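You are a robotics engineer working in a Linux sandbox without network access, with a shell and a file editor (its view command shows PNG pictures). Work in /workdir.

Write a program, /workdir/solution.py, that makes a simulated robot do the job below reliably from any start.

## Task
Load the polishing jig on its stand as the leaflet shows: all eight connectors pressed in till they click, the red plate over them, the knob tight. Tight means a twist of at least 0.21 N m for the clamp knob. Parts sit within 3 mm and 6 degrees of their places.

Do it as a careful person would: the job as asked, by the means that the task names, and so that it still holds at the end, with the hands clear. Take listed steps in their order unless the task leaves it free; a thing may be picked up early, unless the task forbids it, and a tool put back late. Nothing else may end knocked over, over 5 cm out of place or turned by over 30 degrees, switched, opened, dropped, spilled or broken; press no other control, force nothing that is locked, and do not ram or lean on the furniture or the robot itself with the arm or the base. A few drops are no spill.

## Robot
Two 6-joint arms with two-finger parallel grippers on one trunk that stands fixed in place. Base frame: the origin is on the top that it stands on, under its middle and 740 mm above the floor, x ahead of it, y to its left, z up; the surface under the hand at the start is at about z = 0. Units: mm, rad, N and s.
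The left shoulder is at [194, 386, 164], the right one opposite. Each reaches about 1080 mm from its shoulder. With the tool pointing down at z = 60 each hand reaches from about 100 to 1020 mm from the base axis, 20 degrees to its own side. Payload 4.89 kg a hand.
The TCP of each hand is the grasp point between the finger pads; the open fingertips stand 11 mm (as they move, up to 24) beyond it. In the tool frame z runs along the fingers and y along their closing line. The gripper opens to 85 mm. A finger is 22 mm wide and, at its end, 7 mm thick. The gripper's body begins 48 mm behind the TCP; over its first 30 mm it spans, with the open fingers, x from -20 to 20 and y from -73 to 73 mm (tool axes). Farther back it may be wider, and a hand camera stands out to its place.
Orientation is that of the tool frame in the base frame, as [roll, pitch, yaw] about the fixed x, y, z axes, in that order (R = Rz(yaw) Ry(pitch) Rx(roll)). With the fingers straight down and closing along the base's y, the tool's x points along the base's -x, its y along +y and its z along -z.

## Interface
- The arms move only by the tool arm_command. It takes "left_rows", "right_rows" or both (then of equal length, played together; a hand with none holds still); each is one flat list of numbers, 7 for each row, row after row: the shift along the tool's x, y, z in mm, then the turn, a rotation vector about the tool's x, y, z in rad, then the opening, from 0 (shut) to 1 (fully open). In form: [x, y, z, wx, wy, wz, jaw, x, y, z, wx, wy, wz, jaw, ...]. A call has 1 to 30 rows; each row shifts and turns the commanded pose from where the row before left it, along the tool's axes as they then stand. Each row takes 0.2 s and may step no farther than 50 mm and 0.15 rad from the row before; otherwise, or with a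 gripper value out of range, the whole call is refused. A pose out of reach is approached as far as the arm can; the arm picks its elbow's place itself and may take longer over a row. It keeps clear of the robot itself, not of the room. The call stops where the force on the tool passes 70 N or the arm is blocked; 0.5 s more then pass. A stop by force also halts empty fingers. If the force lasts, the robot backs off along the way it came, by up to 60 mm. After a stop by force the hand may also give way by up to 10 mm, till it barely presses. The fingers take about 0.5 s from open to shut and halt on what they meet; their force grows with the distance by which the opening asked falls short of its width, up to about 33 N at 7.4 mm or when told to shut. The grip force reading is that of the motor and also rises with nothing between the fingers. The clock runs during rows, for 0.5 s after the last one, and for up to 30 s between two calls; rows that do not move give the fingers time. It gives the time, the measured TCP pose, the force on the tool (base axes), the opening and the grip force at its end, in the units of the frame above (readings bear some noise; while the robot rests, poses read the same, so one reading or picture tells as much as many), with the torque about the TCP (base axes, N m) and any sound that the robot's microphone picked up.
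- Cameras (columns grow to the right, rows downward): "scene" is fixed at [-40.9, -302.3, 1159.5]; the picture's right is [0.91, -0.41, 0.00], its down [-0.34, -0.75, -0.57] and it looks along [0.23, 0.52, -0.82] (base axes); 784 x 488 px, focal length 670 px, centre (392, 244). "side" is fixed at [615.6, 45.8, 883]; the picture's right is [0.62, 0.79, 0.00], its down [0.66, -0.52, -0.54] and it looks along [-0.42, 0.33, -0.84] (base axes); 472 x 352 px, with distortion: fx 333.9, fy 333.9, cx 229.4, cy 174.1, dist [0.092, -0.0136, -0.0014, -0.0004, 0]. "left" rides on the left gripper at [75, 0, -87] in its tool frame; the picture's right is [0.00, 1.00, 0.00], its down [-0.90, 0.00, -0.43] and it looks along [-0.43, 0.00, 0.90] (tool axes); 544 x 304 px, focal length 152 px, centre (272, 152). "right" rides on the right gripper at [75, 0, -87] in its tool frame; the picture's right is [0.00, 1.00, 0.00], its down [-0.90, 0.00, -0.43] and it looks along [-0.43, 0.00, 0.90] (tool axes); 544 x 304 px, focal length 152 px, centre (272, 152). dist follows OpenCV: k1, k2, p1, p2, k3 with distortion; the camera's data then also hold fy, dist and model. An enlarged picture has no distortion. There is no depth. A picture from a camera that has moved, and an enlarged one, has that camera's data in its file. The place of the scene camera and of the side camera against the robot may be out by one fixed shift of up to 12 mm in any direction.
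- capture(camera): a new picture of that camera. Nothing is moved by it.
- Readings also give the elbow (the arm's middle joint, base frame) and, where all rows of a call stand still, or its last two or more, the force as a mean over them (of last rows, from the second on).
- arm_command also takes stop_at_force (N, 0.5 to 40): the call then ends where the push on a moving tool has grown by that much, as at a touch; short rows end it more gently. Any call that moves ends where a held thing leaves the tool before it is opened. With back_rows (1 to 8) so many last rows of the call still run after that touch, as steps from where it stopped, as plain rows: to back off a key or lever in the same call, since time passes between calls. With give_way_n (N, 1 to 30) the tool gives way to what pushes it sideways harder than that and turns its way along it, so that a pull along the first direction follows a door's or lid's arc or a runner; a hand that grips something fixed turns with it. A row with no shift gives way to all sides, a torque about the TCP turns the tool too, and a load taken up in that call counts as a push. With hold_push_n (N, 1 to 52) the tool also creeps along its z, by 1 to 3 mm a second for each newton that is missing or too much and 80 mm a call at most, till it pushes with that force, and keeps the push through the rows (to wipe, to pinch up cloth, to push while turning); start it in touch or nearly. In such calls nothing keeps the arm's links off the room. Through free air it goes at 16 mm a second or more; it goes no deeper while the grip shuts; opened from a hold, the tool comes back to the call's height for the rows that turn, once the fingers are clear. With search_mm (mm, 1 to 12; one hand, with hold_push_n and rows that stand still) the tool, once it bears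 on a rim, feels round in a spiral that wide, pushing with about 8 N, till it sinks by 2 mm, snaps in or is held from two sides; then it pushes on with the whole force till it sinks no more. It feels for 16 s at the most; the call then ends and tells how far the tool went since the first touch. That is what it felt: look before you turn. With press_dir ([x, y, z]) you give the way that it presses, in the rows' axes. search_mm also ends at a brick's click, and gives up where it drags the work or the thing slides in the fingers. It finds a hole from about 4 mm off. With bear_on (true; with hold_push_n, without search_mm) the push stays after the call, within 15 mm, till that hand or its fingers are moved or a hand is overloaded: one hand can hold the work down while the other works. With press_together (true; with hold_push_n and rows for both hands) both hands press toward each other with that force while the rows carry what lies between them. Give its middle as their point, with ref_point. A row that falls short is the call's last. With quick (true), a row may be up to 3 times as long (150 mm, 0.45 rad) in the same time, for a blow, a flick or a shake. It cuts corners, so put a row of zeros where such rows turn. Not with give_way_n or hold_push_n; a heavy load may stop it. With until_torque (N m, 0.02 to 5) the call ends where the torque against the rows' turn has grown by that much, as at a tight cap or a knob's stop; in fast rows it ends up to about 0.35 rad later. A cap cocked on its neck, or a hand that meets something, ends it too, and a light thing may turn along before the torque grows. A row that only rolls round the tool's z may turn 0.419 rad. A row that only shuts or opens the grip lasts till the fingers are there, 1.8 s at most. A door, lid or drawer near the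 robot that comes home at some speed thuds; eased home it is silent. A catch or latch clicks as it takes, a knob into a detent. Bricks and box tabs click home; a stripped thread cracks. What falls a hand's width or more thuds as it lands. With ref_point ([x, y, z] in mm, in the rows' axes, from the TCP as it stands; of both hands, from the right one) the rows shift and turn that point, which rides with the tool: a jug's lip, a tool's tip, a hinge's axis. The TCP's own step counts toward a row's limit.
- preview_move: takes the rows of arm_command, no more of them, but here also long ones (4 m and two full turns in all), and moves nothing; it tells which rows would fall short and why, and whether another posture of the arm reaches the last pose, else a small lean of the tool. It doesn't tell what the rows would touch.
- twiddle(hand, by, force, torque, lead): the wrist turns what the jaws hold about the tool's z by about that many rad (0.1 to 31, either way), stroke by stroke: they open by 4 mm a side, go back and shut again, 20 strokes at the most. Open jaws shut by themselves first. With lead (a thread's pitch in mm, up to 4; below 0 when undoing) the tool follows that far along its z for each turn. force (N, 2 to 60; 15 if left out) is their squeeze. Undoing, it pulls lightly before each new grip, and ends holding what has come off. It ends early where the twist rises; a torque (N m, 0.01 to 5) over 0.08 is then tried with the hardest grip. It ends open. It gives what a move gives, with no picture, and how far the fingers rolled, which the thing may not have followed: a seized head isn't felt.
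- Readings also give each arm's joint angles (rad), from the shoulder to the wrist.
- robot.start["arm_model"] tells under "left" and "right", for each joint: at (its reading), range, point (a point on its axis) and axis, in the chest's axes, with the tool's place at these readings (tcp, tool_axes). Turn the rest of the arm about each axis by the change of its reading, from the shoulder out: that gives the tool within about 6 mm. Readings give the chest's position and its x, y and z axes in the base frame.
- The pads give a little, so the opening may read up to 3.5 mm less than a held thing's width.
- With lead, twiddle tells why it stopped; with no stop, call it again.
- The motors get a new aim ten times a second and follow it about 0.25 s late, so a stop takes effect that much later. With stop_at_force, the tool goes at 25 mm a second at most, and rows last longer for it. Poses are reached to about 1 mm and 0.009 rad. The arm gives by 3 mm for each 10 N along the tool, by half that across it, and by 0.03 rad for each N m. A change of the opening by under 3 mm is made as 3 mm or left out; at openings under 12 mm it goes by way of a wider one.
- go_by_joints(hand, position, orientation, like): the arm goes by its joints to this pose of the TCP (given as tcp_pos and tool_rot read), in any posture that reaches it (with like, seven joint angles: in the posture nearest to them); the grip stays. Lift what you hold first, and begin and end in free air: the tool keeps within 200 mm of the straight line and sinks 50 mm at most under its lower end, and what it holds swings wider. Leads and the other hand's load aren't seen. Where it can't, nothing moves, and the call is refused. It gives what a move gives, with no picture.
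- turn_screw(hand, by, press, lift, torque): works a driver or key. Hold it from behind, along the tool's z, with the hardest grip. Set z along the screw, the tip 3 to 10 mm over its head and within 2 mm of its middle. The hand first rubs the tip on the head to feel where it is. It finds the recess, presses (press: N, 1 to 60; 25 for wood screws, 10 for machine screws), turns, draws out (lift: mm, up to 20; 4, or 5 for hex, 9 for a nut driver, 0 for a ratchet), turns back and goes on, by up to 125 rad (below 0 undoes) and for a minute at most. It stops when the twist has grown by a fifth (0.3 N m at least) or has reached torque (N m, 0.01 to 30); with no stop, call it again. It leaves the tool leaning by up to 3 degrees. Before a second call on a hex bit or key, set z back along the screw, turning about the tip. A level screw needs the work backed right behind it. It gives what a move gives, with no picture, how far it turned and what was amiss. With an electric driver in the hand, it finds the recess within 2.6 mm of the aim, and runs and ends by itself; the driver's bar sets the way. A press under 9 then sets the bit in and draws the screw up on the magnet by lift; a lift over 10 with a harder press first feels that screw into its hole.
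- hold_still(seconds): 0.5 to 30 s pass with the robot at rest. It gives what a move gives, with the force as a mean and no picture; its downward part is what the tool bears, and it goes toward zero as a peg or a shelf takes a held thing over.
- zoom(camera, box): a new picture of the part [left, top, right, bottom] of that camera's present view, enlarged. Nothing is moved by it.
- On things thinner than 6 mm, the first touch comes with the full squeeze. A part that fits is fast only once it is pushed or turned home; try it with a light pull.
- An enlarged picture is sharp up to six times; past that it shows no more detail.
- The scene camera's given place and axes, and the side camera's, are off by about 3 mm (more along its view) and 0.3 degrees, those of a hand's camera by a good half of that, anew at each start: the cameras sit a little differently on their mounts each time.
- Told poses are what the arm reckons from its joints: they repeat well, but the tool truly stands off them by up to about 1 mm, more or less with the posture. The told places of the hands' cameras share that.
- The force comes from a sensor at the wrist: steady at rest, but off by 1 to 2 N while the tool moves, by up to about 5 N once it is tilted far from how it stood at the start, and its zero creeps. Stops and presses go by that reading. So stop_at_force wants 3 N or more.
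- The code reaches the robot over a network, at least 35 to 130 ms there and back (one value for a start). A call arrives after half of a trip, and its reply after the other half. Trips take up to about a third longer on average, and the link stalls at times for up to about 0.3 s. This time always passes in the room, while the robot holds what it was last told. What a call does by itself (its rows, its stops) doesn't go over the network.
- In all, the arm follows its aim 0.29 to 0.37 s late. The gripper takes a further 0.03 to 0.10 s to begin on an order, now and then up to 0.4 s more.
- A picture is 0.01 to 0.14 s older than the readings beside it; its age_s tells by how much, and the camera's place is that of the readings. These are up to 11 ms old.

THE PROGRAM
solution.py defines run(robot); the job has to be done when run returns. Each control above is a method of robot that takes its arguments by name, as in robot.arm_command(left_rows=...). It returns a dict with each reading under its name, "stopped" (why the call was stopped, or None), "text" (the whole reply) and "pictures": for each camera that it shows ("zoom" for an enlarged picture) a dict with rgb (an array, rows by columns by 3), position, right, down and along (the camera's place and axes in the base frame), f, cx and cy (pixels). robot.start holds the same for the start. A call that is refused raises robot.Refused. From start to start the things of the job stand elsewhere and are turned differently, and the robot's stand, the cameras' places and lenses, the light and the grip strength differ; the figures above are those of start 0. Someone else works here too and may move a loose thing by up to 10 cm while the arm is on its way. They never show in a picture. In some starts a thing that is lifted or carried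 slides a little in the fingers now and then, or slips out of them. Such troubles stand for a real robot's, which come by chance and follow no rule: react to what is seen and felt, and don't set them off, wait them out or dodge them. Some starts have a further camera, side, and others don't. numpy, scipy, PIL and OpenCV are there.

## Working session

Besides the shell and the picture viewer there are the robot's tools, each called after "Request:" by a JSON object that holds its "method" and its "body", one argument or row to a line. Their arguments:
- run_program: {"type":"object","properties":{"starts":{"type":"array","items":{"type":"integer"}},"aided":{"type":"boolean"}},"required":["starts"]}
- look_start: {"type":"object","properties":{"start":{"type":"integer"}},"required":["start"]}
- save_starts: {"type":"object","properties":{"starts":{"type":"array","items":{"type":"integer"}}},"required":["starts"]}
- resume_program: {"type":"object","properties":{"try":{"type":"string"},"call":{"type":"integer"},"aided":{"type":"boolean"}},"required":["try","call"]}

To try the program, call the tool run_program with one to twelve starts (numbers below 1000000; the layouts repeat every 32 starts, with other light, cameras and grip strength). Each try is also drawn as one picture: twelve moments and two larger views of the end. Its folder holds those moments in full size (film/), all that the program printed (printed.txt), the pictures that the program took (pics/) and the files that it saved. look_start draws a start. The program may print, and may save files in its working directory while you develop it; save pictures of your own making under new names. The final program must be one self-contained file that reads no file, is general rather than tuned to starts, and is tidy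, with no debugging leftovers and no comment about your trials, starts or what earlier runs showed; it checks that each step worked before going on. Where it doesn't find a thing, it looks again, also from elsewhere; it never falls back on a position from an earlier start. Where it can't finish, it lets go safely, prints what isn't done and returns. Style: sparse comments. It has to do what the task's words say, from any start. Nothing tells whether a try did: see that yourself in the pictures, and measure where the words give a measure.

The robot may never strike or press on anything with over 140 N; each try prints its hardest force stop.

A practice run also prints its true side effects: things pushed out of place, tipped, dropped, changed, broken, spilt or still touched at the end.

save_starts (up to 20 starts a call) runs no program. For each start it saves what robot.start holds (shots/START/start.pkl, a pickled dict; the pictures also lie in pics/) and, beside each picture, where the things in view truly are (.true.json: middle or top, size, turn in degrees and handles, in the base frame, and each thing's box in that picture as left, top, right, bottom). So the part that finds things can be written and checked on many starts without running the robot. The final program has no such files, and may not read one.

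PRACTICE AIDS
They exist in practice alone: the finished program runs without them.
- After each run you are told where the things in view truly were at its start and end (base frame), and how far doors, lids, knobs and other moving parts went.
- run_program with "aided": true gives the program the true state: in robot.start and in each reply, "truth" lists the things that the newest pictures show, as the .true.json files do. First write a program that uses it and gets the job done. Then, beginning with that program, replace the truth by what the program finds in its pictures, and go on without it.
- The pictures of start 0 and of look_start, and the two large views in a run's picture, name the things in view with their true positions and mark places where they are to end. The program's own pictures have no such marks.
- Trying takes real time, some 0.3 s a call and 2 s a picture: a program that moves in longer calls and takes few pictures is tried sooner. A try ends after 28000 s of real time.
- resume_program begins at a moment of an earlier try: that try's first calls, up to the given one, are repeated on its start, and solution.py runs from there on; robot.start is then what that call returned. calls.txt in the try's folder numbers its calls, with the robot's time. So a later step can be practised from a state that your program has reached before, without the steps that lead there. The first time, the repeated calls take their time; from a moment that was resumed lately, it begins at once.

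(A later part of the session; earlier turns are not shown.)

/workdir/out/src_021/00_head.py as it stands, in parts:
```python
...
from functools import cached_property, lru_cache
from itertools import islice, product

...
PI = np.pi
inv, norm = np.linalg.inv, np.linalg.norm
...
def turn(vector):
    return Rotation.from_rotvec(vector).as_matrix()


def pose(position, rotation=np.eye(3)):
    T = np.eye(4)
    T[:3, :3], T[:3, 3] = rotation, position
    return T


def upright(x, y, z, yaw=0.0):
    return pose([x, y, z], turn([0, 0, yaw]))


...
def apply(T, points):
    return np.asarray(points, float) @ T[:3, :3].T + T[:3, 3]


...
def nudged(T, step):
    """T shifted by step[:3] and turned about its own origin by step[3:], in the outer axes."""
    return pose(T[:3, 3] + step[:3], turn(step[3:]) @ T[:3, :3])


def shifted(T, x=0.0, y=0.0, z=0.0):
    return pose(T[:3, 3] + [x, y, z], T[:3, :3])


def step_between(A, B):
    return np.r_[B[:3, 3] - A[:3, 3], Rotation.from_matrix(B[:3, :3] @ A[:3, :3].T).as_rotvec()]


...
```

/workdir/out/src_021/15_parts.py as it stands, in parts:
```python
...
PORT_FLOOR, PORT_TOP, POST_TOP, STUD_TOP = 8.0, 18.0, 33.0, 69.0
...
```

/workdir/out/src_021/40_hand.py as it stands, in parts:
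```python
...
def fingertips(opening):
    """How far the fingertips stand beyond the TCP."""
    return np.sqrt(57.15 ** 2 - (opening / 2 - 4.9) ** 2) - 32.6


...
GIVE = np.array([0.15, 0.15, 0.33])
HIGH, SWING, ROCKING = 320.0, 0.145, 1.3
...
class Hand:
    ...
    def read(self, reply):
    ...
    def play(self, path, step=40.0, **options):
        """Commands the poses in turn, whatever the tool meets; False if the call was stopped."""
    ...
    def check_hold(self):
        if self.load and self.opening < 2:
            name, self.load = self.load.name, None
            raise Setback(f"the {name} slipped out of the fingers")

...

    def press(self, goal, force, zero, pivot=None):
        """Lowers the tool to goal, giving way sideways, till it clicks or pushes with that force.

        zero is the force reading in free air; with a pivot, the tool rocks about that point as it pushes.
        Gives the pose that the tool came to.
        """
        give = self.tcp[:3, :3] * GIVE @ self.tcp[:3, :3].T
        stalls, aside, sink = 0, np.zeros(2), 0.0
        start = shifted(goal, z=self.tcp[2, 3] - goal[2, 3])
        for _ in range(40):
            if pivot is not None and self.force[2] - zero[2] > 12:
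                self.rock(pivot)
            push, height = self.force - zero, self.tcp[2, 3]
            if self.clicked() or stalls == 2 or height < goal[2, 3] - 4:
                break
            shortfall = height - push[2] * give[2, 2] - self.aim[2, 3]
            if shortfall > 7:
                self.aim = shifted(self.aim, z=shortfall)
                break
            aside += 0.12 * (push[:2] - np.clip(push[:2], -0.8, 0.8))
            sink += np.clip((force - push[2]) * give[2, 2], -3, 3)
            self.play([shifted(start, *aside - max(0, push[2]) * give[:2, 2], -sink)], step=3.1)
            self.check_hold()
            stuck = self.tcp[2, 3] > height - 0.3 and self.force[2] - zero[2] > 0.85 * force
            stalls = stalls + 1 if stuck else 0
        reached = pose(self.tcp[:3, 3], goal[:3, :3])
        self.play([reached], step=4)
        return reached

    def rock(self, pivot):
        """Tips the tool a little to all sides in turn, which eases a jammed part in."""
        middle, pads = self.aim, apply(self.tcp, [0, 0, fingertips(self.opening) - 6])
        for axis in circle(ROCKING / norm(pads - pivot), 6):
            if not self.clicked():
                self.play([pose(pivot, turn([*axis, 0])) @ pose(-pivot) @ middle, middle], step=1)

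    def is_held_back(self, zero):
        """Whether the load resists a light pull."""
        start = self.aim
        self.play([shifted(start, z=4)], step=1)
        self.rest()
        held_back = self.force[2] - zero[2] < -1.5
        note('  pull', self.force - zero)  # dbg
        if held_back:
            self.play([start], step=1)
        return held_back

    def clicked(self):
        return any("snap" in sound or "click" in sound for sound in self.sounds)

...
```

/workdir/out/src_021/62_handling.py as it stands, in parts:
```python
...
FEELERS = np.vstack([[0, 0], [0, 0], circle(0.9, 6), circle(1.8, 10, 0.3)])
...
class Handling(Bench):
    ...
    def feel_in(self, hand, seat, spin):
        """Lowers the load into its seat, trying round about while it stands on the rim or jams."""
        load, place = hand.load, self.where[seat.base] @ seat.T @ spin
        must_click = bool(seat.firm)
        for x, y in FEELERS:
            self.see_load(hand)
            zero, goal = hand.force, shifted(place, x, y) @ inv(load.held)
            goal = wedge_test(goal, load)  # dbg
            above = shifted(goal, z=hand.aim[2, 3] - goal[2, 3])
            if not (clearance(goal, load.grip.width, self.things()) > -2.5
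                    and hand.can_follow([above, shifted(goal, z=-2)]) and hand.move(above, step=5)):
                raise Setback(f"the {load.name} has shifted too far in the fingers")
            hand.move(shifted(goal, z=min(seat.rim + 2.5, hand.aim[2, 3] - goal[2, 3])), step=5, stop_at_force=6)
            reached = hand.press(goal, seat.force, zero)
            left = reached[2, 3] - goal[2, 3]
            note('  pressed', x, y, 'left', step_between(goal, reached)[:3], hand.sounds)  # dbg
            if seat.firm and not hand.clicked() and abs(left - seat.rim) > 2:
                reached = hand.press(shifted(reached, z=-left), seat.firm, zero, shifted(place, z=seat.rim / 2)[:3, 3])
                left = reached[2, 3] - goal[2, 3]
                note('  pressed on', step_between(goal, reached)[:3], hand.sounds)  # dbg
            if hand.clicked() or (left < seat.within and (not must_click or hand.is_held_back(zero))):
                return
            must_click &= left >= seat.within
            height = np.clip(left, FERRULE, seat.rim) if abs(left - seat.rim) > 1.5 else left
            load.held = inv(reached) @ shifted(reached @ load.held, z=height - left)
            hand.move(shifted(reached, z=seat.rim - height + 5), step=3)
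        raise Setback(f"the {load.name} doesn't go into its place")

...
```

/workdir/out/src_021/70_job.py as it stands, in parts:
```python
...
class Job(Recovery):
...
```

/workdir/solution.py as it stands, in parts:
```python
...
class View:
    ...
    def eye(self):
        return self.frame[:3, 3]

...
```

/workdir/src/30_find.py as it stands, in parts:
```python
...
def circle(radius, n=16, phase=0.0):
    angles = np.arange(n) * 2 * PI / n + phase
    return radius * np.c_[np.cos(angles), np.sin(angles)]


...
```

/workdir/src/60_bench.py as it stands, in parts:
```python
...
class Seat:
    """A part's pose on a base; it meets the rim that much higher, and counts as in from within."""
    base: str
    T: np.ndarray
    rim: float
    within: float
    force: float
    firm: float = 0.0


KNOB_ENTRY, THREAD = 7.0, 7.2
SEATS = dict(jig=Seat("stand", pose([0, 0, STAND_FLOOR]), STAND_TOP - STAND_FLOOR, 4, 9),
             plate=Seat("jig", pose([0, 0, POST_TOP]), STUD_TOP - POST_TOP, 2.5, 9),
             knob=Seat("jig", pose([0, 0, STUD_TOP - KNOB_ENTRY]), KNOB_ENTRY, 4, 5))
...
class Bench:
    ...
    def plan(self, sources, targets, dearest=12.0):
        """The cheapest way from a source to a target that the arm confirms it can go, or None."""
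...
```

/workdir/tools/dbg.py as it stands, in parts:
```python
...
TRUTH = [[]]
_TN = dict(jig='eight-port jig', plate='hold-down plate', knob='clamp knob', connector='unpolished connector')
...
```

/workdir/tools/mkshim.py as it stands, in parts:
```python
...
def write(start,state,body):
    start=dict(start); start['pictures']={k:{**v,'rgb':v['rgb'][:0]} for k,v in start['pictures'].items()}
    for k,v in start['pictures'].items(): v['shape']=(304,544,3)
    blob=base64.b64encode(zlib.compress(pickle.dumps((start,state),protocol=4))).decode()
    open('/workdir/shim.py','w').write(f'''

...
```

```bash
cd /workdir && sed -n '345,378p;410,450p' runs/022_start34/log.txt | cut -c1-170; tools/ev 022_start34 | grep -v -E 'gripped [0-9]' | cut -c1-150 | tail -32
```

```text
. 455.1 l [278.8 495.9 84.6] f [0.00 -0.50 -0.50] tq [0.12 0.00 0.01] w 8.0 
. 456.2 l [279.0 496.1 81.6] f [-0.30 -0.90 -0.20] tq [0.19 -0.03 0.01] w 8.0 
. 457.2 l [279.0 496.1 81.4] f [-2.50 -2.10 8.00] tq [0.08 -0.02 0.01] w 8.0 
. 458.1 l [278.5 496.1 78.9] f [-1.50 -1.90 6.10] tq [0.05 0.00 0.02] w 8.0 
. 459.0 l [278.4 496.1 78.3] f [-2.60 -2.80 9.40] tq [0.06 0.03 0.02] w 8.0 
. 459.9 l [278.4 496.2 77.5] f [-0.80 -3.30 11.4] tq [-0.06 -0.05 0.02] w 8.0 
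. 460.9 l [278.6 496.2 77.2] f [-0.50 -2.10 12.0] tq [0.13 -0.02 0.03] w 8.0 
. 461.8 l [278.5 496.1 77.2] f [-0.70 -1.70 12.8] tq [0.07 -0.05 0.03] w 8.0 
. 462.7 l [278.7 496.0 77.0] f [-3.10 -1.80 15.3] tq [0.09 0.04 0.03] w 8.0 
. 463.8 l [278.6 496.2 77.0] f [-0.20 -0.50 0.30] tq [0.11 0.00 0.02] w 8.0 
  pressed 0.0 0.0 left [0.45 0.01 4.53] []
. 464.8 l [278.7 496.2 77.0] f [-1.90 -2.90 8.50] tq [0.12 0.09 0.04] w 8.0 
. 465.7 l [279.1 496.4 76.5] f [-3.30 -3.30 16.2] tq [0.07 0.10 0.03] w 8.0 
. 467.6 l [279.3 496.9 76.1] f [-3.10 -1.20 13.3] tq [0.12 0.13 -0.01] w 8.0 
. 469.5 l [279.3 496.9 75.7] f [-1.50 0.40 12.2] tq [0.15 0.05 0.00] w 8.0 
. 471.5 l [279.1 496.8 75.4] f [-2.90 -0.30 10.8] tq [0.13 0.12 0.02] w 8.0 
. 473.4 l [279.1 496.6 75.1] f [-2.40 -0.70 10.7] tq [0.08 0.04 0.03] w 8.0 
. 475.3 l [279.4 496.4 74.8] f [-3.40 -0.30 10.6] tq [0.14 0.08 0.01] w 8.0 
. 477.2 l [279.8 496.8 74.4] f [-5.30 -1.10 12.2] tq [0.13 0.07 -0.02] w 8.0 
. 478.2 l [279.8 496.8 74.4] f [-4.00 -0.50 16.9] tq [0.12 0.06 -0.02] w 8.0 
. 480.1 l [280.0 497.1 73.8] f [-3.90 -0.30 16.7] tq [0.23 0.04 -0.01] w 8.0 
. 482.0 l [279.9 497.2 73.3] f [-0.60 -0.20 13.2] tq [0.24 0.06 0.00] w 8.0 
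. 484.0 l [279.8 497.2 73.1] f [-2.30 -0.10 13.8] tq [0.17 0.06 0.02] w 8.0 
. 485.9 l [279.9 497.0 72.6] f [-1.40 -0.80 10.8] tq [0.04 0.08 0.01] w 8.0 
. 487.8 l [279.9 496.7 71.9] f [-1.70 0.00 11.0] tq [0.09 0.07 0.01] w 8.0 
. 489.8 l [280.3 497.1 71.5] f [-1.10 -1.10 7.70] tq [0.11 -0.05 0.00] w 8.0 
. 490.8 l [280.4 497.1 71.5] f [-3.80 -0.60 16.8] tq [0.08 0.09 -0.01] w 8.0 
. 492.7 l [280.2 497.3 71.2] f [-4.00 1.50 16.4] tq [0.19 0.06 0.00] w 8.0 
! 494.6 l [280.5 497.4 70.4] f [-0.70 0.60 12.9] tq [0.21 0.03 -0.01] w 8.0 {'heard': 'snap'}
. 495.8 l [281.0 497.2 70.6] f [-5.70 -2.40 1.00] tq [0.19 0.13 -0.02] w 8.0 
  pressed on [2.25 1.41 -2.07] ['snap']
. 497.3 l [280.9 497.2 70.5] f [-0.22 -0.51 -0.72] tq [0.10 -0.03 0.00] w 14.0 
. 498.8 l [283.6 497.8 95.2] f [-0.60 -0.60 -0.80] tq [0.11 -0.07 -0.01] w 14.0 
. 500.1 l [283.4 497.4 150.1] f [-0.40 -0.50 -0.90] tq [0.12 -0.04 -0.03] w 14.0 
. 550.1 l [253.5 471.9 119.6] f [-0.10 -0.10 -0.90] tq [0.03 -0.03 0.01] w 26.0 
. 551.0 l [253.6 471.5 118.1] f [-1.70 -2.20 4.20] tq [0.08 -0.13 0.02] w 26.0 
. 552.1 l [253.6 471.5 117.5] f [-2.50 -2.40 5.00] tq [0.11 -0.10 0.03] w 26.0 
. 553.0 l [253.5 471.5 116.6] f [-3.50 -3.10 5.50] tq [0.11 -0.06 0.02] w 26.0 
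. 554.0 l [253.2 471.4 115.7] f [-3.70 -3.70 5.80] tq [0.18 -0.05 0.02] w 26.0 
. 555.0 l [253.0 471.2 114.8] f [-3.10 -0.40 4.70] tq [0.23 -0.10 0.03] w 26.0 
. 555.9 l [252.9 471.2 114.1] f [-4.40 -3.20 6.10] tq [0.20 -0.13 0.02] w 26.0 
. 556.8 l [252.7 471.0 113.2] f [-3.40 -0.40 4.90] tq [0.23 -0.18 0.04] w 26.0 
. 557.7 l [252.6 471.1 112.6] f [-3.50 -2.60 7.10] tq [0.16 -0.09 0.01] w 26.0 
. 558.7 l [252.5 471.2 112.6] f [1.20 -1.30 7.70] tq [0.26 -0.16 0.01] w 26.0 
. 559.6 l [252.5 471.2 112.6] f [0.80 -0.80 8.10] tq [0.19 -0.15 0.01] w 26.0 
. 560.5 l [252.6 471.3 112.7] f [-0.80 -0.30 0.30] tq [0.05 -0.09 0.02] w 26.0 
  pressed 0.0 0.0 left [-1.34 -0.51 23.9] []
. 562.5 l [252.4 471.0 129.5] f [-0.50 0.00 -0.90] tq [0.04 -0.07 0.03] w 26.0 
. 563.6 l [252.4 471.0 129.4] f [-0.20 -0.06 -1.13] tq [0.06 -0.05 0.02] w 26.0 
  in hand plate 41 [1.76 -0.20 -0.67 0.70 8.09 -1.16] 0.98 248 true 
. 564.8 l [256.4 473.4 128.9] f [0.30 0.40 -0.90] tq [-0.04 0.02 0.00] w 26.0 
. 565.7 l [256.4 473.3 126.1] f [-0.40 0.20 -0.50] tq [0.00 -0.08 0.02] w 26.0 
. 566.6 l [256.3 472.8 124.0] f [0.00 0.00 -0.50] tq [0.00 -0.02 0.00] w 26.0 
. 567.6 l [256.2 472.4 120.4] f [-0.50 0.30 -0.50] tq [-0.03 -0.09 0.03] w 26.0 
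. 568.5 l [256.4 472.4 118.3] f [-0.70 0.00 -0.40] tq [0.01 -0.12 0.02] w 26.0 
. 569.4 l [256.3 472.6 117.3] f [-1.90 -0.30 4.90] tq [0.03 -0.10 0.02] w 25.6 
. 570.4 l [256.2 472.7 116.9] f [-2.30 -1.10 5.20] tq [0.06 -0.09 -0.01] w 25.6 
. 571.3 l [255.6 472.5 115.1] f [0.30 0.40 3.40] tq [0.08 -0.14 0.02] w 26.0 
. 572.2 l [255.8 472.7 114.2] f [-3.10 -0.80 5.50] tq [0.02 -0.07 0.02] w 26.0 
. 573.1 l [255.7 472.7 114.0] f [-2.30 -0.70 5.00] tq [0.01 -0.09 0.03] w 26.0 
. 574.1 l [255.3 472.6 113.1] f [-2.80 -1.00 5.30] tq [0.06 -0.04 0.00] w 26.0 
. 575.0 l [254.9 472.6 112.1] f [-3.20 -1.70 5.40] tq [0.06 -0.09 0.01] w 26.0 
. 575.9 l [254.9 472.6 111.8] f [-2.80 -2.10 7.80] tq [0.05 -0.07 0.03] w 26.0 
. 576.8 l [254.9 472.5 111.8] f [-1.00 1.90 4.40] tq [0.06 0.00 0.02] w 26.0 
. 577.8 l [254.9 472.5 111.7] f [-3.20 -2.50 11.7] tq [0.06 -0.01 0.04] w 26.0 
. 578.7 l [254.8 472.6 111.7] f [2.30 1.50 4.10] tq [-0.03 -0.01 0.01] w 26.0 
. 579.6 l [254.9 472.5 111.7] f [-1.50 1.20 7.70] tq [0.06 0.00 0.02] w 26.0 
. 580.5 l [254.9 472.5 111.7] f [-1.40 0.80 7.40] tq [0.10 0.03 0.00] w 26.0 
. 581.5 l [254.8 472.5 111.8] f [-0.10 1.10 -0.40] tq [-0.09 0.04 0.01] w 26.0 
  pressed 0.0 0.0 left [-1.34 -0.47 24.0] []
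. 583.4 l [254.8 472.1 129.0] f [-0.30 0.60 -1.10] tq [-0.07 -0.04 0.04] w 26.0 
. 584.5 l [254.8 472.1 129.0] f [-0.25 0.52 -1.36] tq [0.00 -0.08 0.02] w 26.0 
  in hand plate 42 [1.64 0.04 -1.09 -0.15 8.41 -0.06] 0.98 241 true 
. 587.4 l [259.4 474.1 128.9] f [-0.60 0.70 -0.70] tq [-0.09 -0.09 0.04] w 26.0 
. 588.3 l [259.2 474.1 124.7] f [-0.10 0.60 -0.70] tq [-0.08 -0.03 0.03] w 26.0 
1046:  pressed -0.03 -1.8 left [-0.55 1.18 28.2] []
1049:  in hand plate 79 [0.08 0.00 -0.00 -0.05 0.36 -0.07] 0.98 229 true 
1061:  pressed 1.04 -1.47 left [-0.83 1.16 28.7] []
1064:  in hand plate 80 [-0.01 -0.01 0.04 0.01 0.10 -0.02] 0.99 229 true 
1081:  pressed 1.7 -0.58 left [-1.18 0.47 28.2] []
1083:SETBACK load_plate the plate doesn't go into its place
1101:STEP load_plate 1220.0
1110:PLAN left None 16 -> None 19 hold 2 lean -0.1 cost 0.05 0.09
1129:  in hand plate 86 [0.46 -0.04 -0.21 0.76 -0.01 8.65] 0.98 264 true 
1145:  pressed 0.0 0.0 left [-0.82 -0.66 23.1] []
1148:  in hand plate 87 [1.55 -0.18 -0.57 0.54 7.38 -0.96] 0.98 251 true 
1166:  pressed 0.0 0.0 left [-0.96 -0.11 23.2] []
1169:  in hand plate 88 [1.46 0.02 -0.95 -0.14 7.68 -0.08] 0.99 244 true 
1192:  pressed 0.9 0.0 left [-1.60 -0.22 23.8] []
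1195:  in hand plate 89 [1.10 0.12 -0.68 -0.51 6.74 -0.00] 0.99 255 true 
1208:  pressed 0.45 0.78 left [0.10 -0.52 28.1] []
1211:  in hand plate 90 [0.24 -0.01 0.04 -0.01 1.28 -0.01] 1.0 242 true 
1225:  pressed -0.45 0.78 left [0.16 0.01 28.4] []
1228:  in hand plate 91 [0.17 0.01 0.04 0.00 0.98 0.02] 1.0 239 true 
1242:  pressed -0.9 0.0 left [-0.14 0.44 27.8] []
1245:  in hand plate 92 [0.24 -0.01 0.06 0.02 1.45 0.00] 1.0 242 true 
1259:  pressed -0.45 -0.78 left [-0.11 0.10 28.2] []
1262:  in hand plate 93 [0.19 -0.00 0.02 0.03 1.00 0.01] 0.99 246 true 
1280:  pressed 0.45 -0.78 left [-0.55 0.55 26.9] []
1283:  in hand plate 94 [0.48 -0.00 0.05 -0.04 2.73 -0.04] 0.99 230 true 
1294:  pressed 1.72 0.53 left [-1.08 -0.44 28.9] []
1297:  in hand plate 95 [0.00 0.02 -0.01 -0.02 -0.10 0.03] 0.99 231 true 
1321:  pressed 1.08 1.44 left [-0.68 -0.23 0.79] []
1327:STEP load_knob 1459.2
1334:PLAN left None 27 -> None 37 hold 2 lean -0.1 cost 0.05 0.09
1353:  in hand knob 101 [-0.23 -0.08 -0.58 0.17 -2.00 -0.02] 0.66 124 true 
1371:  pressed 0.0 0.0 left [0.09 -0.13 0.46] []
```

```bash
cd /workdir && for s in 39 40; do n=$(grep -n 'STEP load_knob' runs/022_start$s/log.txt | head -1 | cut -d: -f1); sed -n "$n,+50p" runs/022_start$s/log.txt | grep -v '^\.' | cut -c1-170; echo; done
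```

```text
STEP load_knob 598.3
  match knob 45 [349.6 493.2 0.0 y0.0 t0.0] sc 0.12 n 20
  match knob 46 [288.9 493.3 0.0 y0.0 t0.0] sc 0.00 n 26
  match knob 50 [200.4 388.6 0.0 y0.0 t0.0] sc 0.72 n 90
FOUND knob [200.4 388.6 0.0 y0.0 t0.0]
    preview left [203.2 381.9 136.0 y-67.5 t28.6] 8 left hand would fall short: row 10, 11 (row 10: the arm would meet the robot's body; short by 20.0 mm and 0.0 rad; no 
  out of reach left None 39 10 [195.9 -0.06 141.5 -2.08 242.4]
PLAN left None 39 -> None 22 hold 12 lean -0.65 cost 0.5 0.35
  match jig 51 [301.0 420.1 23.4 y90.0 t0.0] sc 0.86 n 325
  match knob 52 [199.5 389.1 0.0 y0.0 t0.0] sc 0.71 n 147
  gripped 0.0 [10.4 0.0 29.1 y-71.7 t37.1]
SETBACK load_knob the fingers missed the knob
STEP load_knob 651.7
  match knob 54 [157.0 364.5 0.0 y0.0 t0.0] sc 0.76 n 86
FOUND knob [157.0 364.5 0.0 y0.0 t0.0]
    preview left [164.9 359.9 135.5 y-30.0 t37.2] 10 left hand would fall short: row 11, 12, 13 (row 11: the arm would meet the robot's body; short by 27.0 mm and 0.0 rad
    preview left [164.9 359.9 135.5 y-30.0 t37.2] 10 left hand would fall short: row 11, 12, 13 (row 11: the arm would meet the robot's body; short by 27.0 mm and 0.0 rad
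    preview left [164.9 359.9 135.5 y-30.0 t37.2] 10 left hand would fall short: row 11, 12, 13 (row 11: the arm would meet the robot's body; short by 29.0 mm and 0.0 rad
  out of reach left None 44 12 [231.4 0.00 186.0 -2.71 222.1]
    preview left [163.2 360.9 136.0 y-30.0 t28.6] 10 left hand would fall short: row 10, 11, 12, 13 (row 10: the arm would meet the robot's body; short by 56.0 mm and 0.0

STEP load_knob 631.2
  match knob 43 [324.3 550.9 0.0 y0.0 t0.0] sc 0.89 n 56
FOUND knob [324.3 550.9 0.0 y0.0 t0.0]
PLAN left None 31 -> None 17 hold 0 lean 0.0 cost 0.0 0.01
  match jig 44 [300.4 420.5 23.4 y90.2 t0.0] sc 0.92 n 224
  match knob 45 [324.6 550.9 0.0 y0.0 t0.0] sc 0.99 n 101
  gripped 0.0 [0.1 0.0 29.6 y-127.4 t0.1]
SETBACK load_knob the fingers missed the knob
STEP load_knob 666.7
  match knob 47 [371.8 569.5 0.0 y0.0 t0.0] sc 0.99 n 67
FOUND knob [371.8 569.5 0.0 y0.0 t0.0]
PLAN left None 30 -> None 17 hold 0 lean 0.0 cost 0.0 0.01
  match jig 48 [300.4 420.5 23.6 y90.2 t0.0] sc 0.93 n 229
  match knob 49 [372.0 569.9 0.0 y0.0 t0.0] sc 0.88 n 114
  gripped 30.1 [0.2 0.0 28.7 y-135.1 t0.3]
  in hand knob 50 [-0.33 -0.06 -0.23 -0.12 -1.38 -0.01] 0.76 70 true 
```

```bash
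cd /workdir && ls runs/022_start34 && awk '$0 ~ / (46[3-9]|47[0-9])\./' runs/022_start34/calls.txt | cut -c1-260 | head -12; python3 - <<'E'
import re,glob,numpy as np
np.set_printoptions(suppress=True,precision=1,linewidth=200)
for f in sorted(glob.glob('/workdir/runs/022_start*/log.txt')):
    L=open(f).read().split('\n')
    def pos(l): return np.array([float(x) for x in re.search(r'\[(.*?)\]',l)[1].split()])
    def frc(l): return np.array([float(x) for x in re.search(r'f \[(.*?)\]',l)[1].split()])
    for i,l in enumerate(L):
        if l.startswith('PLAN'): plan=l
        if l.startswith('  pressed 0') or l.startswith('  pressed -'): last=i
        if l.startswith('  pressed on') and i-last>9:
            ts=[float(x.split()[1]) for x in L[last+1:i]]
            rocks=int((np.diff(ts)>1.5).sum())
            print(f[-16:-8],plan.split()[1][0],'lean',plan.split()[10],'rocks',rocks,'before',pos(L[last])[:2],'after',pos(l),'f',frc(L[i-1])[:2],'lift',(pos(L[i+2])-pos(L[i+1]))[:2], 'at',pos(L[i-1])[:2])
E
```

```text
calls.txt
film
film.png
log.txt
pics
printed.txt
shots.pkl
solution.py
states.pkl
370 463.8 s arm_command
371 464.8 s arm_command
372 465.7 s arm_command
373 467.6 s arm_command
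374 469.5 s arm_command
375 471.5 s arm_command
376 473.4 s arm_command
377 475.3 s arm_command
378 477.2 s arm_command
379 478.2 s arm_command
_start32 l lean 0.0 rocks 6 before [0.5 0.2] after [ 0.8 -0.   0.2] f [0.3 0.5] lift [0.  0.1] at [260.7 319.4]
_start32 l lean 0.0 rocks 8 before [0.3 0.3] after [ 0.5  0.7 -0. ] f [-0.4  0.3] lift [-0.2 -0.2] at [272.4 348.8]
_start32 l lean 0.2 rocks 7 before [-0.3  0. ] after [-0.1  0.2 -0.1] f [ 0.7 -0.4] lift [ 0.2 -0.4] at [300.  283.1]
_start32 l lean -0.26 rocks 4 before [0.1 0.3] after [0.3 0.  0.4] f [-0.3 -0.7] lift [-0.1 -0.1] at [272.7 291.9]
_start33 r lean 0.0 rocks 11 before [-0.3  0.3] after [-0.3  0.2  0.7] f [0.8 0.3] lift [-0.2 -0.1] at [342.5 -80.1]
_start33 r lean 0.0 rocks 8 before [ 0.3 -0.1] after [ 0.4 -0.4 -0.2] f [1.3 2.8] lift [0.1 0.3] at [ 329.6 -108.4]
_start33 r lean 0.1 rocks 7 before [-0.2  0.4] after [-0.2  0.6 -0.5] f [ 2.  -1.4] lift [-0.2  0.2] at [ 271.7 -105.1]
_start33 r lean -0.26 rocks 1 before [0.2 0.3] after [0.1 0.4 0. ] f [0.1 1. ] lift [-0.1 -0.3] at [271.6 -50.5]
_start34 l lean -0.1 rocks 6 before [-0.2  0.3] after [-0.2  0.7 -0.2] f [-0.7 -0.3] lift [0. 0.] at [249.8 512.7]
_start34 l lean 0.1 rocks 14 before [0.5 0. ] after [ 2.2  1.4 -2.1] f [-5.7 -2.4] lift [2.7 0.6] at [281.  497.2]
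_start35 l lean -0.26 rocks 3 before [ 0.7 -0. ] after [ 2.1 -0.5  0.6] f [-5.   0.6] lift [ 0.9 -0.4] at [222.7 440.8]
_start35 l lean -0.2 rocks 6 before [ 0.2 -0.2] after [ 0.6 -0.1 -0.4] f [-1.3 -1.8] lift [-0.2 -0.4] at [226.2 497.9]
_start35 l lean 0.0 rocks 11 before [ 0.5 -0.3] after [ 0.8  0.2 -0.6] f [0.6 0.7] lift [-0.8 -0.6] at [291.1 469.6]
_start36 r lean 0.1 rocks 10 before [0.2 0.1] after [ 0.5  0.  -0.3] f [-0.8 -0.2] lift [0.2 0.2] at [ 171.8 -223.8]
_start36 r lean -0.1 rocks 8 before [-0.2 -0.6] after [ 0.4 -0.5  0.2] f [2.  2.6] lift [ 0.  -0.1] at [ 224.3 -171.2]
_start36 r lean -0.1 rocks 12 before [0.2 0.4] after [ 0.9  1.3 -0.7] f [-0.9 -2.3] lift [0.1 0.2] at [ 199.1 -235.6]
_start36 r lean -0.1 rocks 11 before [0.2 0.1] after [ 0.4  0.3 -0.5] f [-0.6 -0.8] lift [-0.1  0. ] at [ 227.1 -224.8]
_start36 r lean -0.2 rocks 7 before [0.3 0.4] after [ 1.6  2.6 -1.2] f [-3.8 -6.3] lift [1.4 3. ] at [ 235.8 -197.6]
_start37 l lean -0.3 rocks 4 before [ 0.6 -0.9] after [ 1.4 -1.1  0.4] f [-1.6  1.6] lift [0.5 0.2] at [211.  469.7]
_start37 l lean -0.26 rocks 4 before [-0.3 -0.6] after [ 0.6 -0.8  1.2] f [-1.8  2.1] lift [0.6 0.3] at [221.2 441.5]
_start37 l lean -0.2 rocks 6 before [ 0.3 -0. ] after [0.4 0.1 0.4] f [-1.7  1.3] lift [ 0.  -0.1] at [225.  499.2]
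_start37 l lean 0.1 rocks 8 before [0.1 0.3] after [ 1.1  1.4 -0.5] f [-3.  -0.6] lift [0.5 0.7] at [279.6 497.5]
_start38 l lean 0.1 rocks 6 before [-0.3  0. ] after [-0.2 -0.1  0.2] f [-0.6  0.1] lift [-0.4 -0.4] at [252.4 530.8]
_start38 l lean 0.0 rocks 8 before [-0.4 -0. ] after [-0.3  0.3  0.5] f [-0.3  0.4] lift [0.1 0.1] at [221.4 599. ]
_start38 l lean 0.1 rocks 6 before [0.3 0. ] after [0.6 0.1 0.2] f [-0.6  0.2] lift [ 0.  -0.4] at [250.3 612.9]
_start38 l lean 0.0 rocks 8 before [ 0.1 -0.8] after [ 0.2 -0.1  0.4] f [-0.8  1.3] lift [0.5 0.1] at [278.7 599.6]
_start39 l lean -0.1 rocks 7 before [ 0.2 -0.1] after [ 0.6 -0.   0.5] f [-0.8 -0.7] lift [ 0.  -0.2] at [262.1 419.9]
_start39 l lean 0.1 rocks 6 before [-0.4  0.3] after [-0.4 -0.1  0.4] f [-0.2  0.3] lift [-0.4 -0.1] at [275.1 448.3]
_start39 l lean 0.26 rocks 4 before [-0.1 -0.1] after [ 0.5 -0.4 -0.2] f [-0.2 -2. ] lift [-0.2  0. ] at [329.9 393.4]
_start40 l lean 0.1 rocks 7 before [0.1 0.1] after [ 0.6 -0.1  0.6] f [-1.7  0.3] lift [0.1 0.2] at [274.4 392. ]
_start40 l lean 0.1 rocks 6 before [0.1 0.1] after [0.1 0.1 0.8] f [-0.2  0. ] lift [ 0.1 -0.1] at [274.4 448.7]
_start40 l lean 0.1 rocks 9 before [0. 0.] after [0.3 0.2 0.5] f [-0.2 -0.8] lift [0.3 0.4] at [301.  463.1]
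_start40 l lean 0.0 rocks 9 before [-0.  -0.6] after [-0.2 -0.7 -0. ] f [0.2 1.5] lift [0.3 0.4] at [329.3 448.5]
_start40 l lean 0.1 rocks 7 before [-0.   0.1] after [0.3 0.3 0.9] f [-0.9 -0.3] lift [ 0.2 -0.8] at [343.6 419.9]
_start41 l lean -0.3 rocks 8 before [0.3 0.2] after [0.6 0.8 0.7] f [-0.4 -0.1] lift [-0.3 -0.2] at [215.  470.8]
_start42 l lean -0.3 rocks 2 before [0.1 0.4] after [0.7 0.1 0.6] f [ 0.3 -1. ] lift [ 0.6 -0.7] at [211.1 470.4]
_start42 l lean -0.2 rocks 11 before [0.4 0.1] after [0.9 0.2 0.1] f [ 0.2 -0.8] lift [0.  0.1] at [255.  430.9]
_start42 l lean 0.1 rocks 12 before [ 0.1 -0.5] after [ 1.5 -0.  -0.7] f [-4.7 -0.1] lift [1.4 0.3] at [280.7 495.4]
_start43 l lean 0.2 rocks 7 before [ 0.6 -0.1] after [ 0.6  0.2 -0.3] f [-1.   0.3] lift [-0.1 -0.4] at [295. 571.]
_start43 l lean -0.3 rocks 4 before [ 0.5 -0.2] after [ 0.3 -0.4 -0.8] f [-0.9  0.7] lift [ 0.7 -0.2] at [279.4 540.8]
_start43 l lean -0.3 rocks 3 before [-1.1  0.5] after [-1.6  0.9 -1. ] f [ 2.  -0.7] lift [ 0.3 -0.1] at [221.3 598.9]
_start43 l lean -0.3 rocks 8 before [0.6 0.3] after [0.8 0.2 0.5] f [-1.2  0.4] lift [-0.5 -0.3] at [253.7 610.3]
```

```bash
cd /workdir && cat > exp8.py <<'E'
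def run(robot):
    pass
E
cat src/00_head.py > solution.py && cat >> solution.py <<'E'
def note(*a): print(*a)
def run(robot):
    np.set_printoptions(suppress=True,precision=2,linewidth=200)
    r=robot.start
    def tcp(r): return pose(r['left_tcp_pos'],Rotation.from_euler('xyz',r['left_tool_rot']).as_matrix())
    middle=tcp(r); pivot=np.array([278.3,498.3,36.])
    def rows(path):
        P=[middle]
        for T in path:
            f,c=P[-1],step_between(P[-1],T); n=int(max(norm(c[:3]),norm(c[3:])/.145))+1
            P+=[nudged(f,c*i/n) for i in range(1,n+1)]
        return np.ravel([[*step_between(np.eye(4),inv(A)@B),0] for A,B in zip(P,P[1:])]).tolist()
    for k in range(6):
        a=.06*np.array([np.cos(k*PI/3),np.sin(k*PI/3),0])
        R=rows([pose(pivot,turn(a))@pose(-pivot)@middle,middle])
        print(k,'PREVIEW',robot.preview_move(left_rows=R)['text'][:300].replace('\n',' | '))
        r=robot.arm_command(left_rows=R)
        print(k,r['left_tcp_pos'],r['left_force'],r['left_joint angles'],[l for l in r['text'].split('\n') if not l.startswith(('left_','right_','chest','time'))])
E
python3 -m py_compile solution.py
```

```text
(no output)
```

Request:
{"method": "resume_program", "body": {
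  "try": "022_start34",
  "call": 372
}}

```text
start 34: the program ran to its end; ended at 478 s after 12 calls; force stops 0; side effects: pj plug1 is still touched; picture: runs/023_start34/film.png
truly, at the start (base frame, mm): eight-port jig middle [134.0, 728.0, 34.0], turned 86.0 degrees; hold-down plate middle [325.0, 661.0, 11.0], turned 36.0 degrees; clamp knob middle [397.0, 436.0, 10.0], turned 55.0 degrees; unpolished connector middle [313.0, 325.0, 44.0], turned -72.0 degrees; unpolished connector middle [322.0, 296.0, 44.0], turned -72.0 degrees; unpolished connector middle [331.0, 268.0, 44.0], turned -72.0 degrees; unpolished connector middle [341.0, 239.0, 44.0], turned -72.0 degrees; unpolished connector middle [358.0, 340.0, 44.0], turned -72.0 degrees; unpolished connector middle [368.0, 311.0, 44.0], turned -72.0 degrees; unpolished connector middle [377.0, 283.0, 44.0], turned -72.0 degrees; unpolished connector middle [386.0, 254.0, 44.0], turned -72.0 degrees; clamp bar middle [370.0, -75.0, 10.0], turned -89.0 degrees; plug saddle middle [290.0, -75.0, 18.0], turned -92.0 degrees; connector holder middle [349.0, 289.0, 13.0], turned -72.0 degrees; plug saddle middle [205.0, -75.0, 18.0], turned -88.0 degrees; leaflet middle [572.0, 497.0, 133.0], turned -91.0 degrees
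truly, at the end (base frame, mm): eight-port jig middle [250.0, 470.0, 56.0], turned 90.0 degrees; hold-down plate middle [325.0, 661.0, 11.0], turned 36.0 degrees; clamp knob middle [397.0, 436.0, 10.0], turned 55.0 degrees; unpolished connector middle [280.0, 500.0, 61.0], turned -90.0 degrees; unpolished connector middle [290.0, 470.0, 58.0], turned -90.0 degrees; unpolished connector middle [222.0, 499.0, 58.0], turned 90.0 degrees; unpolished connector middle [250.0, 511.0, 59.0], turned -90.0 degrees; unpolished connector middle [250.0, 430.0, 59.0], turned 90.0 degrees; unpolished connector middle [210.0, 470.0, 58.0], turned 90.0 degrees; unpolished connector middle [222.0, 442.0, 58.0], turned 90.0 degrees; unpolished connector middle [279.0, 442.0, 59.0], turned -90.0 degrees; connector holder middle [349.0, 289.0, 13.0], turned -72.0 degrees; leaflet middle [572.0, 497.0, 133.0], turned -91.0 degrees; fixture base middle [250.0, -320.0, 57.0], turned -90.0 degrees; leaflet middle [569.0, -320.0, 133.0], turned -90.0 degrees; orange field plug middle [352.0, -490.0, 14.0], turned -88.0 degrees
0 PREVIEW every row is in reach
0 [279.1, 496.8, 76.0] [-4.0, -1.6, 13.5] [-0.867, -0.661, 0.0, 2.74, 2.159, 1.639, -2.433] ["left joints allow a turn about the tool's z of: [0.524, -5.411]"]
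1 PREVIEW every row is in reach
1 [279.2, 496.9, 75.6] [-3.0, -0.7, 13.7] [-0.864, -0.654, 0.0, 2.74, 2.161, 1.642, -2.431] ["left joints allow a turn about the tool's z of: [0.524, -5.411]"]
2 PREVIEW every row is in reach
2 [279.4, 497.1, 75.2] [-2.6, -0.5, 11.1] [-0.864, -0.651, 0.0, 2.738, 2.162, 1.642, -2.431] ["left joints allow a turn about the tool's z of: [0.524, -5.411]"]
3 PREVIEW every row is in reach
3 [278.9, 496.7, 74.8] [-2.6, -0.3, 10.6] [-0.871, -0.665, 0.0, 2.745, 2.162, 1.637, -2.436] ["left joints allow a turn about the tool's z of: [0.524, -5.411]"]
4 PREVIEW every row is in reach
4 [279.2, 496.5, 74.8] [-3.6, -0.7, 10.7] [-0.853, -0.644, 0.0, 2.74, 2.169, 1.649, -2.421] ["left joints allow a turn about the tool's z of: [0.524, -5.411]"]
5 PREVIEW every row is in reach
5 [280.1, 496.9, 74.2] [-4.1, -0.4, 10.7] [-0.838, -0.606, 0.0, 2.721, 2.162, 1.662, -2.405] ["left joints allow a turn about the tool's z of: [0.524, -5.411]"]
```

```bash
cd /workdir && awk '$2>490 && $2<501' runs/022_start34/calls.txt; cat src/00_head.py > solution.py && cat >> solution.py <<'E'
def run(robot):
    np.set_printoptions(suppress=True,precision=2,linewidth=200)
    r=robot.start
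    def tcp(r): return pose(r['left_tcp_pos'],Rotation.from_euler('xyz',r['left_tool_rot']).as_matrix())
    R=tcp(r)[:3,:3]
    def mv(d,w=0):
        r=robot.arm_command(left_rows=[*(np.array(d,float)@R),0,0,0,w/85]); r=robot.hold_still(seconds=.5)
        t=robot.capture(camera='left')['truth']; L=t['things'] if isinstance(t,dict) else t
        c=min((x for x in L if 'unpol' in x['name']),key=lambda x:norm(np.array(x['centre'][:2])-[278,498]))
        print(d,w,r['left_tcp_pos'],r['left_force'],c['centre'],c.get('tilt'),[x.get('tilt') for x in L if 'unpol' in x['name']])
    mv([0,0,0])
    for k in range(5): mv([-1,-.4,0])
    mv([0,0,0],14)
    mv([0,0,0],0)
    for k in range(3): mv([-1,-.4,0])
    mv([0,0,0],14)
E
python3 -m py_compile solution.py
```

```text
386 490.8 s arm_command
387 492.7 s arm_command
388 494.6 s arm_command
389 495.8 s arm_command
390 497.3 s arm_command
391 498.8 s arm_command
392 500.1 s arm_command
393 500.2 s capture
394 500.4 s preview_move
395 500.5 s preview_move
```

Request:
{"method": "resume_program", "body": {
  "try": "022_start34",
  "call": 389,
  "aided": true
}}

```text
start 34: the program ran to its end; ended at 523 s after 36 calls; force stops 0; side effects: none; picture: runs/024_start34/film.png
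truly, at the start (base frame, mm): eight-port jig middle [134.0, 728.0, 34.0], turned 86.0 degrees; hold-down plate middle [325.0, 661.0, 11.0], turned 36.0 degrees; clamp knob middle [397.0, 436.0, 10.0], turned 55.0 degrees; unpolished connector middle [313.0, 325.0, 44.0], turned -72.0 degrees; unpolished connector middle [322.0, 296.0, 44.0], turned -72.0 degrees; unpolished connector middle [331.0, 268.0, 44.0], turned -72.0 degrees; unpolished connector middle [341.0, 239.0, 44.0], turned -72.0 degrees; unpolished connector middle [358.0, 340.0, 44.0], turned -72.0 degrees; unpolished connector middle [368.0, 311.0, 44.0], turned -72.0 degrees; unpolished connector middle [377.0, 283.0, 44.0], turned -72.0 degrees; unpolished connector middle [386.0, 254.0, 44.0], turned -72.0 degrees; clamp bar middle [370.0, -75.0, 10.0], turned -89.0 degrees; plug saddle middle [290.0, -75.0, 18.0], turned -92.0 degrees; connector holder middle [349.0, 289.0, 13.0], turned -72.0 degrees; plug saddle middle [205.0, -75.0, 18.0], turned -88.0 degrees; leaflet middle [572.0, 497.0, 133.0], turned -91.0 degrees
truly, at the end (base frame, mm): eight-port jig middle [250.0, 469.0, 56.0], turned 90.0 degrees; hold-down plate middle [325.0, 661.0, 11.0], turned 36.0 degrees; clamp knob middle [397.0, 436.0, 10.0], turned 55.0 degrees; unpolished connector middle [278.0, 499.0, 59.0], turned -90.0 degrees; unpolished connector middle [290.0, 469.0, 58.0], turned -90.0 degrees; unpolished connector middle [221.0, 498.0, 58.0], turned 90.0 degrees; unpolished connector middle [250.0, 510.0, 59.0], turned -90.0 degrees; unpolished connector middle [250.0, 429.0, 59.0], turned 90.0 degrees; unpolished connector middle [210.0, 469.0, 58.0], turned 90.0 degrees; unpolished connector middle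 [221.0, 441.0, 58.0], turned 90.0 degrees; unpolished connector middle [278.0, 441.0, 59.0], turned -90.0 degrees; connector holder middle [349.0, 289.0, 13.0], turned -72.0 degrees; leaflet middle [572.0, 497.0, 133.0], turned -91.0 degrees; fixture base middle [250.0, -320.0, 57.0], turned -90.0 degrees; leaflet middle [569.0, -320.0, 133.0], turned -90.0 degrees; orange field plug middle [352.0, -490.0, 14.0], turned -88.0 degrees
[0, 0, 0] 0 [281.0, 497.3, 70.2] [-5.9, -2.1, 1.3] [280.0, 500.0, 59.0] 4 [4, 0, 0, 1, 0, 0, 0, 0]
[-1, -0.4, 0] 0 [280.9, 497.2, 70.2] [-3.7, 0.3, -0.2] [280.0, 500.0, 59.0] 4 [4, 0, 0, 1, 0, 0, 0, 0]
[-1, -0.4, 0] 0 [280.8, 497.3, 70.2] [-0.6, -0.6, -0.6] [280.0, 500.0, 59.0] 4 [4, 0, 0, 1, 0, 0, 0, 0]
[-1, -0.4, 0] 0 [279.9, 496.7, 70.4] [1.0, -0.6, -0.3] [279.0, 499.0, 59.0] 4 [4, 0, 0, 1, 0, 0, 0, 0]
[-1, -0.4, 0] 0 [279.6, 496.7, 70.4] [3.0, -1.8, -0.2] [279.0, 499.0, 59.0] 4 [4, 0, 0, 1, 0, 0, 0, 0]
[-1, -0.4, 0] 0 [279.2, 496.5, 70.4] [7.4, 0.5, -1.6] [279.0, 499.0, 59.0] 4 [4, 0, 0, 1, 0, 0, 0, 0]
[0, 0, 0] 14 [279.2, 496.4, 70.3] [-0.4, -0.3, -0.1] [279.0, 499.0, 59.0] 3 [3, 0, 0, 1, 0, 0, 0, 0]
[0, 0, 0] 0 [279.2, 496.4, 70.3] [0.0, -0.2, -0.1] [279.0, 499.0, 59.0] 3 [3, 0, 0, 1, 0, 0, 0, 0]
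[-1, -0.4, 0] 0 [279.0, 496.4, 70.4] [6.8, 1.2, -0.3] [278.0, 499.0, 59.0] 3 [3, 0, 0, 1, 0, 0, 0, 0]
[-1, -0.4, 0] 0 [278.7, 496.2, 71.4] [10.3, 3.0, -0.5] [278.0, 499.0, 60.0] 3 [3, 1, 1, 1, 1, 1, 1, 1]
[-1, -0.4, 0] 0 [278.3, 496.2, 71.5] [13.0, 2.0, -0.4] [278.0, 499.0, 60.0] 3 [3, 1, 1, 1, 1, 1, 1, 1]
[0, 0, 0] 14 [278.5, 496.2, 71.8] [-0.4, -0.2, 0.1] [278.0, 499.0, 59.0] 3 [3, 0, 0, 0, 0, 0, 0, 0]
```

```bash
cd /workdir && cat exp7.py tools/which.py | cut -c1-200 | head -60; for s in 37 43; do tools/ev 022_start$s | grep -E 'STEP|pressed' | tail -13 | cut -c1-100; done
```

```text
# start: {part: [(share, moving), ...]} for its successive carries; None = leave alone
DROPS = {
    18: dict(plate=[(0.7, 1)], knob=[(0.5, 1)]),
    1: dict(knob=[(1.0, 0)], connector={2: (0.5, 1)}),
    5: dict(jig=[(0.9, 0)], connector={0: (0.6, 1)}, knob=[(0.6, 1)]),
    8: dict(jig=[(0.55, 0), (1.0, 0)], plate=[(1.0, 0)], knob=[(0.6, 1), (0.4, 0)]),
    13: dict(connector={1: (0.8, 1), 7: (1.0, 0)}, knob=[(0.7, 1), (0.7, 1), (0.7, 1)]),
    19: dict(connector={0: (1.0, 0), 3: (0.9, 0)}, knob=[(0.85, 1)]),
    21: dict(connector={2: (1.0, 0), 5: (0.95, 1)}, plate=[(0.6, 1)])}
WEDGES = {25: {0: -0.1, 1: 0.05, 3: 0.12, 4: -0.14, 6: .1}, 23: dict(enumerate([.08, -.08, .11, -.11, .14, -.14, .17, -.17])),
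          24: dict(enumerate([-.15, .15, -.12, .12, -.09, .09, -.06, .06])), 27: dict(enumerate([.13, -.13] * 4))}
_count = {}
def sabotage(job, hand, place):
    name = hand.load.name
    if hand.load.grip is not GRIPS[name]: return
    k = _count.get(name, 0); _count[name] = k + 1; _count['wedge'] = name == 'connector' and WEDGES.get(which(job.robot), {}).get(k)
    plan = DROPS.get(which(job.robot), {}).get(name, [])
    todo = plan.get(k) if isinstance(plan, dict) else plan[k] if k < len(plan) else None
    if not todo: return
    share, moving = todo
    wide = hand.load.grip.width + 14
    path = hand.steps(hand.way_to(hover(place @ inv(hand.load.held), place)), 30, SWING)
    path = [hand.dodge(T) for T in path]
    d = np.r_[0, np.cumsum([gap(a, b) for a, b in zip(path, path[1:])])]
    k = max(1, int(np.searchsorted(d, share * d[-1] - 1e-3)))
    if moving:
        rows = np.array(hand.rows(path[1:k + 3], 40, .15)); rows[max(0, k - 1):, 6] = wide / 85
        for i in range(0, len(rows), 30): hand.read(job.robot.arm_command(**{hand.name + '_rows': rows[i:i + 30].ravel().tolist()}))
        hand.aim = hand.tcp
    else: hand.move(*path[1:k + 1])
    hand.grip(wide)
    raise Setback('let go on purpose')
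def wedge_test(goal, load):
    a = _count.get('wedge'); _count['wedge'] = None
    if not a: return goal
    note('WEDGE', a)
    at = goal @ load.held @ pose([0, 0, 6])
    return at @ pose([0, 0, 0], turn([a * .7, a * .7, 0])) @ inv(at) @ goal


_POS = {(-40.9, -302.3, 1159.5): 0, (831.2, -578.4, 740.3): 1, (95.4, 1150.5, 686.9): 2, (910.5, 107.2, 744.5): 3, (773.0, -352.6, 936.8): 4, (846.9, -9.0, 706.9): 5, (858.6, 155.2, 834.2): 6, (-100.0
def which(robot): return _POS.get(tuple(map(float, robot.start['pictures']['scene']['position'])))
355:  pressed on [0.62 0.21 0.64] ['snap']
359:STEP load_connector 443.3
389:  pressed 0.0 0.0 left [0.52 0.41 -0.02] ['snap']
393:STEP load_connector 492.6
421:  pressed 0.0 0.0 left [0.49 -0.15 0.27] ['snap']
425:STEP load_connector 531.4
453:  pressed 0.0 0.0 left [0.05 0.35 3.94] []
466:  pressed on [1.15 1.45 -0.46] ['snap']
470:STEP load_plate 589.7
514:  pressed 0.0 0.0 left [-1.51 -0.96 23.9] []
540:  pressed 0.0 0.0 left [-0.11 0.15 1.06] []
546:STEP load_knob 680.1
600:  pressed 0.0 0.0 left [0.44 -0.19 -0.12] []
385:  pressed 0.0 0.0 left [0.55 0.26 4.70] []
398:  pressed on [0.85 0.16 0.50] ['snap']
402:STEP load_connector 550.6
429:  pressed 0.0 0.0 left [-0.21 -0.15 9.18] []
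440:  pressed 0.0 0.0 left [0.61 -0.25 10.2] []
450:  pressed 0.9 0.0 left [0.04 0.05 10.3] []
461:  pressed 0.45 0.78 left [0.17 0.17 10.2] []
472:  pressed -0.45 0.78 left [0.20 -0.23 9.72] []
487:  pressed -0.9 0.0 left [0.14 -0.65 0.91] ['snap']
491:STEP load_plate 642.8
537:  pressed 0.0 0.0 left [0.14 0.14 0.57] []
543:STEP load_knob 701.7
595:  pressed 0.0 0.0 left [0.23 0.10 -0.74] []
```

```bash
cd /workdir && python3 - <<'E'
p='src/40_hand.py'; s=open(p).read()
a=s.index('    def press(self'); b=s.index('    def is_held_back')
new='''    def press(self, goal, force, zero, pivot=None):
        """Lowers the tool to goal, giving way sideways, till it clicks or pushes with that force.

        zero is the force reading in free air. With a pivot, the tool rocks about that point once
        a straight push has failed. Gives the pose that the tool came to.
        """
        give = self.tcp[:3, :3] * GIVE @ self.tcp[:3, :3].T
        stalls, aside, sink = 0, np.zeros(2), 0.0
        start = shifted(goal, z=self.tcp[2, 3] - goal[2, 3])
        for _ in range(40):
            failing = stalls or self.tcp[2, 3] < goal[2, 3] - 0.5
            if pivot is not None and failing and self.force[2] - zero[2] > 12:
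                aside += self.rock(pivot, zero)
            push, height = self.force - zero, self.tcp[2, 3]
            if self.clicked() or stalls == (2 if pivot is None else 3) or height < goal[2, 3] - 4:
                break
            shortfall = height - push[2] * give[2, 2] - self.aim[2, 3]
            if shortfall > 7:
                self.aim = shifted(self.aim, z=shortfall)
                break
            aside += 0.12 * self.side_force(zero)
            sink += np.clip((force - push[2]) * give[2, 2], -3, 3)
            self.play([shifted(start, *aside - max(0, push[2]) * give[:2, 2], -sink)], step=3.1)
            self.check_hold()
            stuck = self.tcp[2, 3] > height - 0.3 and self.force[2] - zero[2] > 0.85 * force
            stalls = stalls + 1 if stuck else 0
        reached = pose(self.tcp[:3, 3], goal[:3, :3])
        self.play([reached], step=4)
        return reached

    def side_force(self, zero):
        force = (self.force - zero)[:2]
        return force - np.clip(force, -0.8, 0.8)

    def rock(self, pivot, zero):
        """Tips the tool a little to all sides in turn, which eases a jammed part in; gives how far it gave way."""
        middle, pads = self.aim, apply(self.tcp, [0, 0, fingertips(self.opening) - 6])
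        aside = np.zeros(2)
        for axis in circle(ROCKING / norm(pads - pivot), 6):
            if not self.clicked():
                aside += 0.25 * self.side_force(zero)
                tipped = pose(pivot, turn([*axis, 0])) @ pose(-pivot) @ middle
                self.play([shifted(tipped, *aside), shifted(middle, *aside)], step=1)
        return aside

'''
open(p,'w').write(s[:a]+new+s[b:])

p='src/60_bench.py'; s=open(p).read()
s=s.replace('''    """A part's pose on a base; it meets the rim that much higher, and counts as in from within."""''','''    """A part's pose on a base; it meets the rim that much higher, and counts as in from within.

    force is the push to find the way in, firm the push to click, twist the turn that it may be tried with.
    """''')
s=s.replace('''    firm: float = 0.0
''','''    firm: float = 0.0
    twist: float = 0.0
''')
s=s.replace('STUD_TOP - POST_TOP, 2.5, 9),','STUD_TOP - POST_TOP, 2.5, 9, twist=0.03),')
open(p,'w').write(s)

p='src/62_handling.py'; s=open(p).read()
s=s.replace('''        for x, y in FEELERS:
''','''        for (x, y), side in zip(FEELERS, cycle((0, 0, 1, -1))):
''')
s=s.replace('''shifted(place, x, y) @ inv(load.held)''','''shifted(place, x, y) @ upright(0, 0, 0, side * seat.twist) @ inv(load.held)''')
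open(p,'w').write(s)
p='src/00_head.py'; s=open(p).read()
open(p,'w').write(s.replace('import islice, product','import cycle, islice, product'))
E
cat > exp8.py <<'E'

DROPS = {13: dict(knob=[(0.7, 1), (0.7, 1), (0.7, 1)]), 18: dict(plate=[(0.7, 1)], knob=[(0.5, 1)]), 8: DROPS[8]}
E
cat >> tools/dbg.py <<'E'
def tilts():
    L = TRUTH[0]['things'] if isinstance(TRUTH[0], dict) else TRUTH[0]
    return [t.get('tilt') for t in L if t['name'] == _TN['connector']]
_load_plate = Job.load_plate
def load_plate(self):
    note('TILTS', tilts()); return _load_plate(self)
Job.load_plate = load_plate
E
./build.sh "tools/which.py exp7.py exp8.py"
```

```text
(no output)
```

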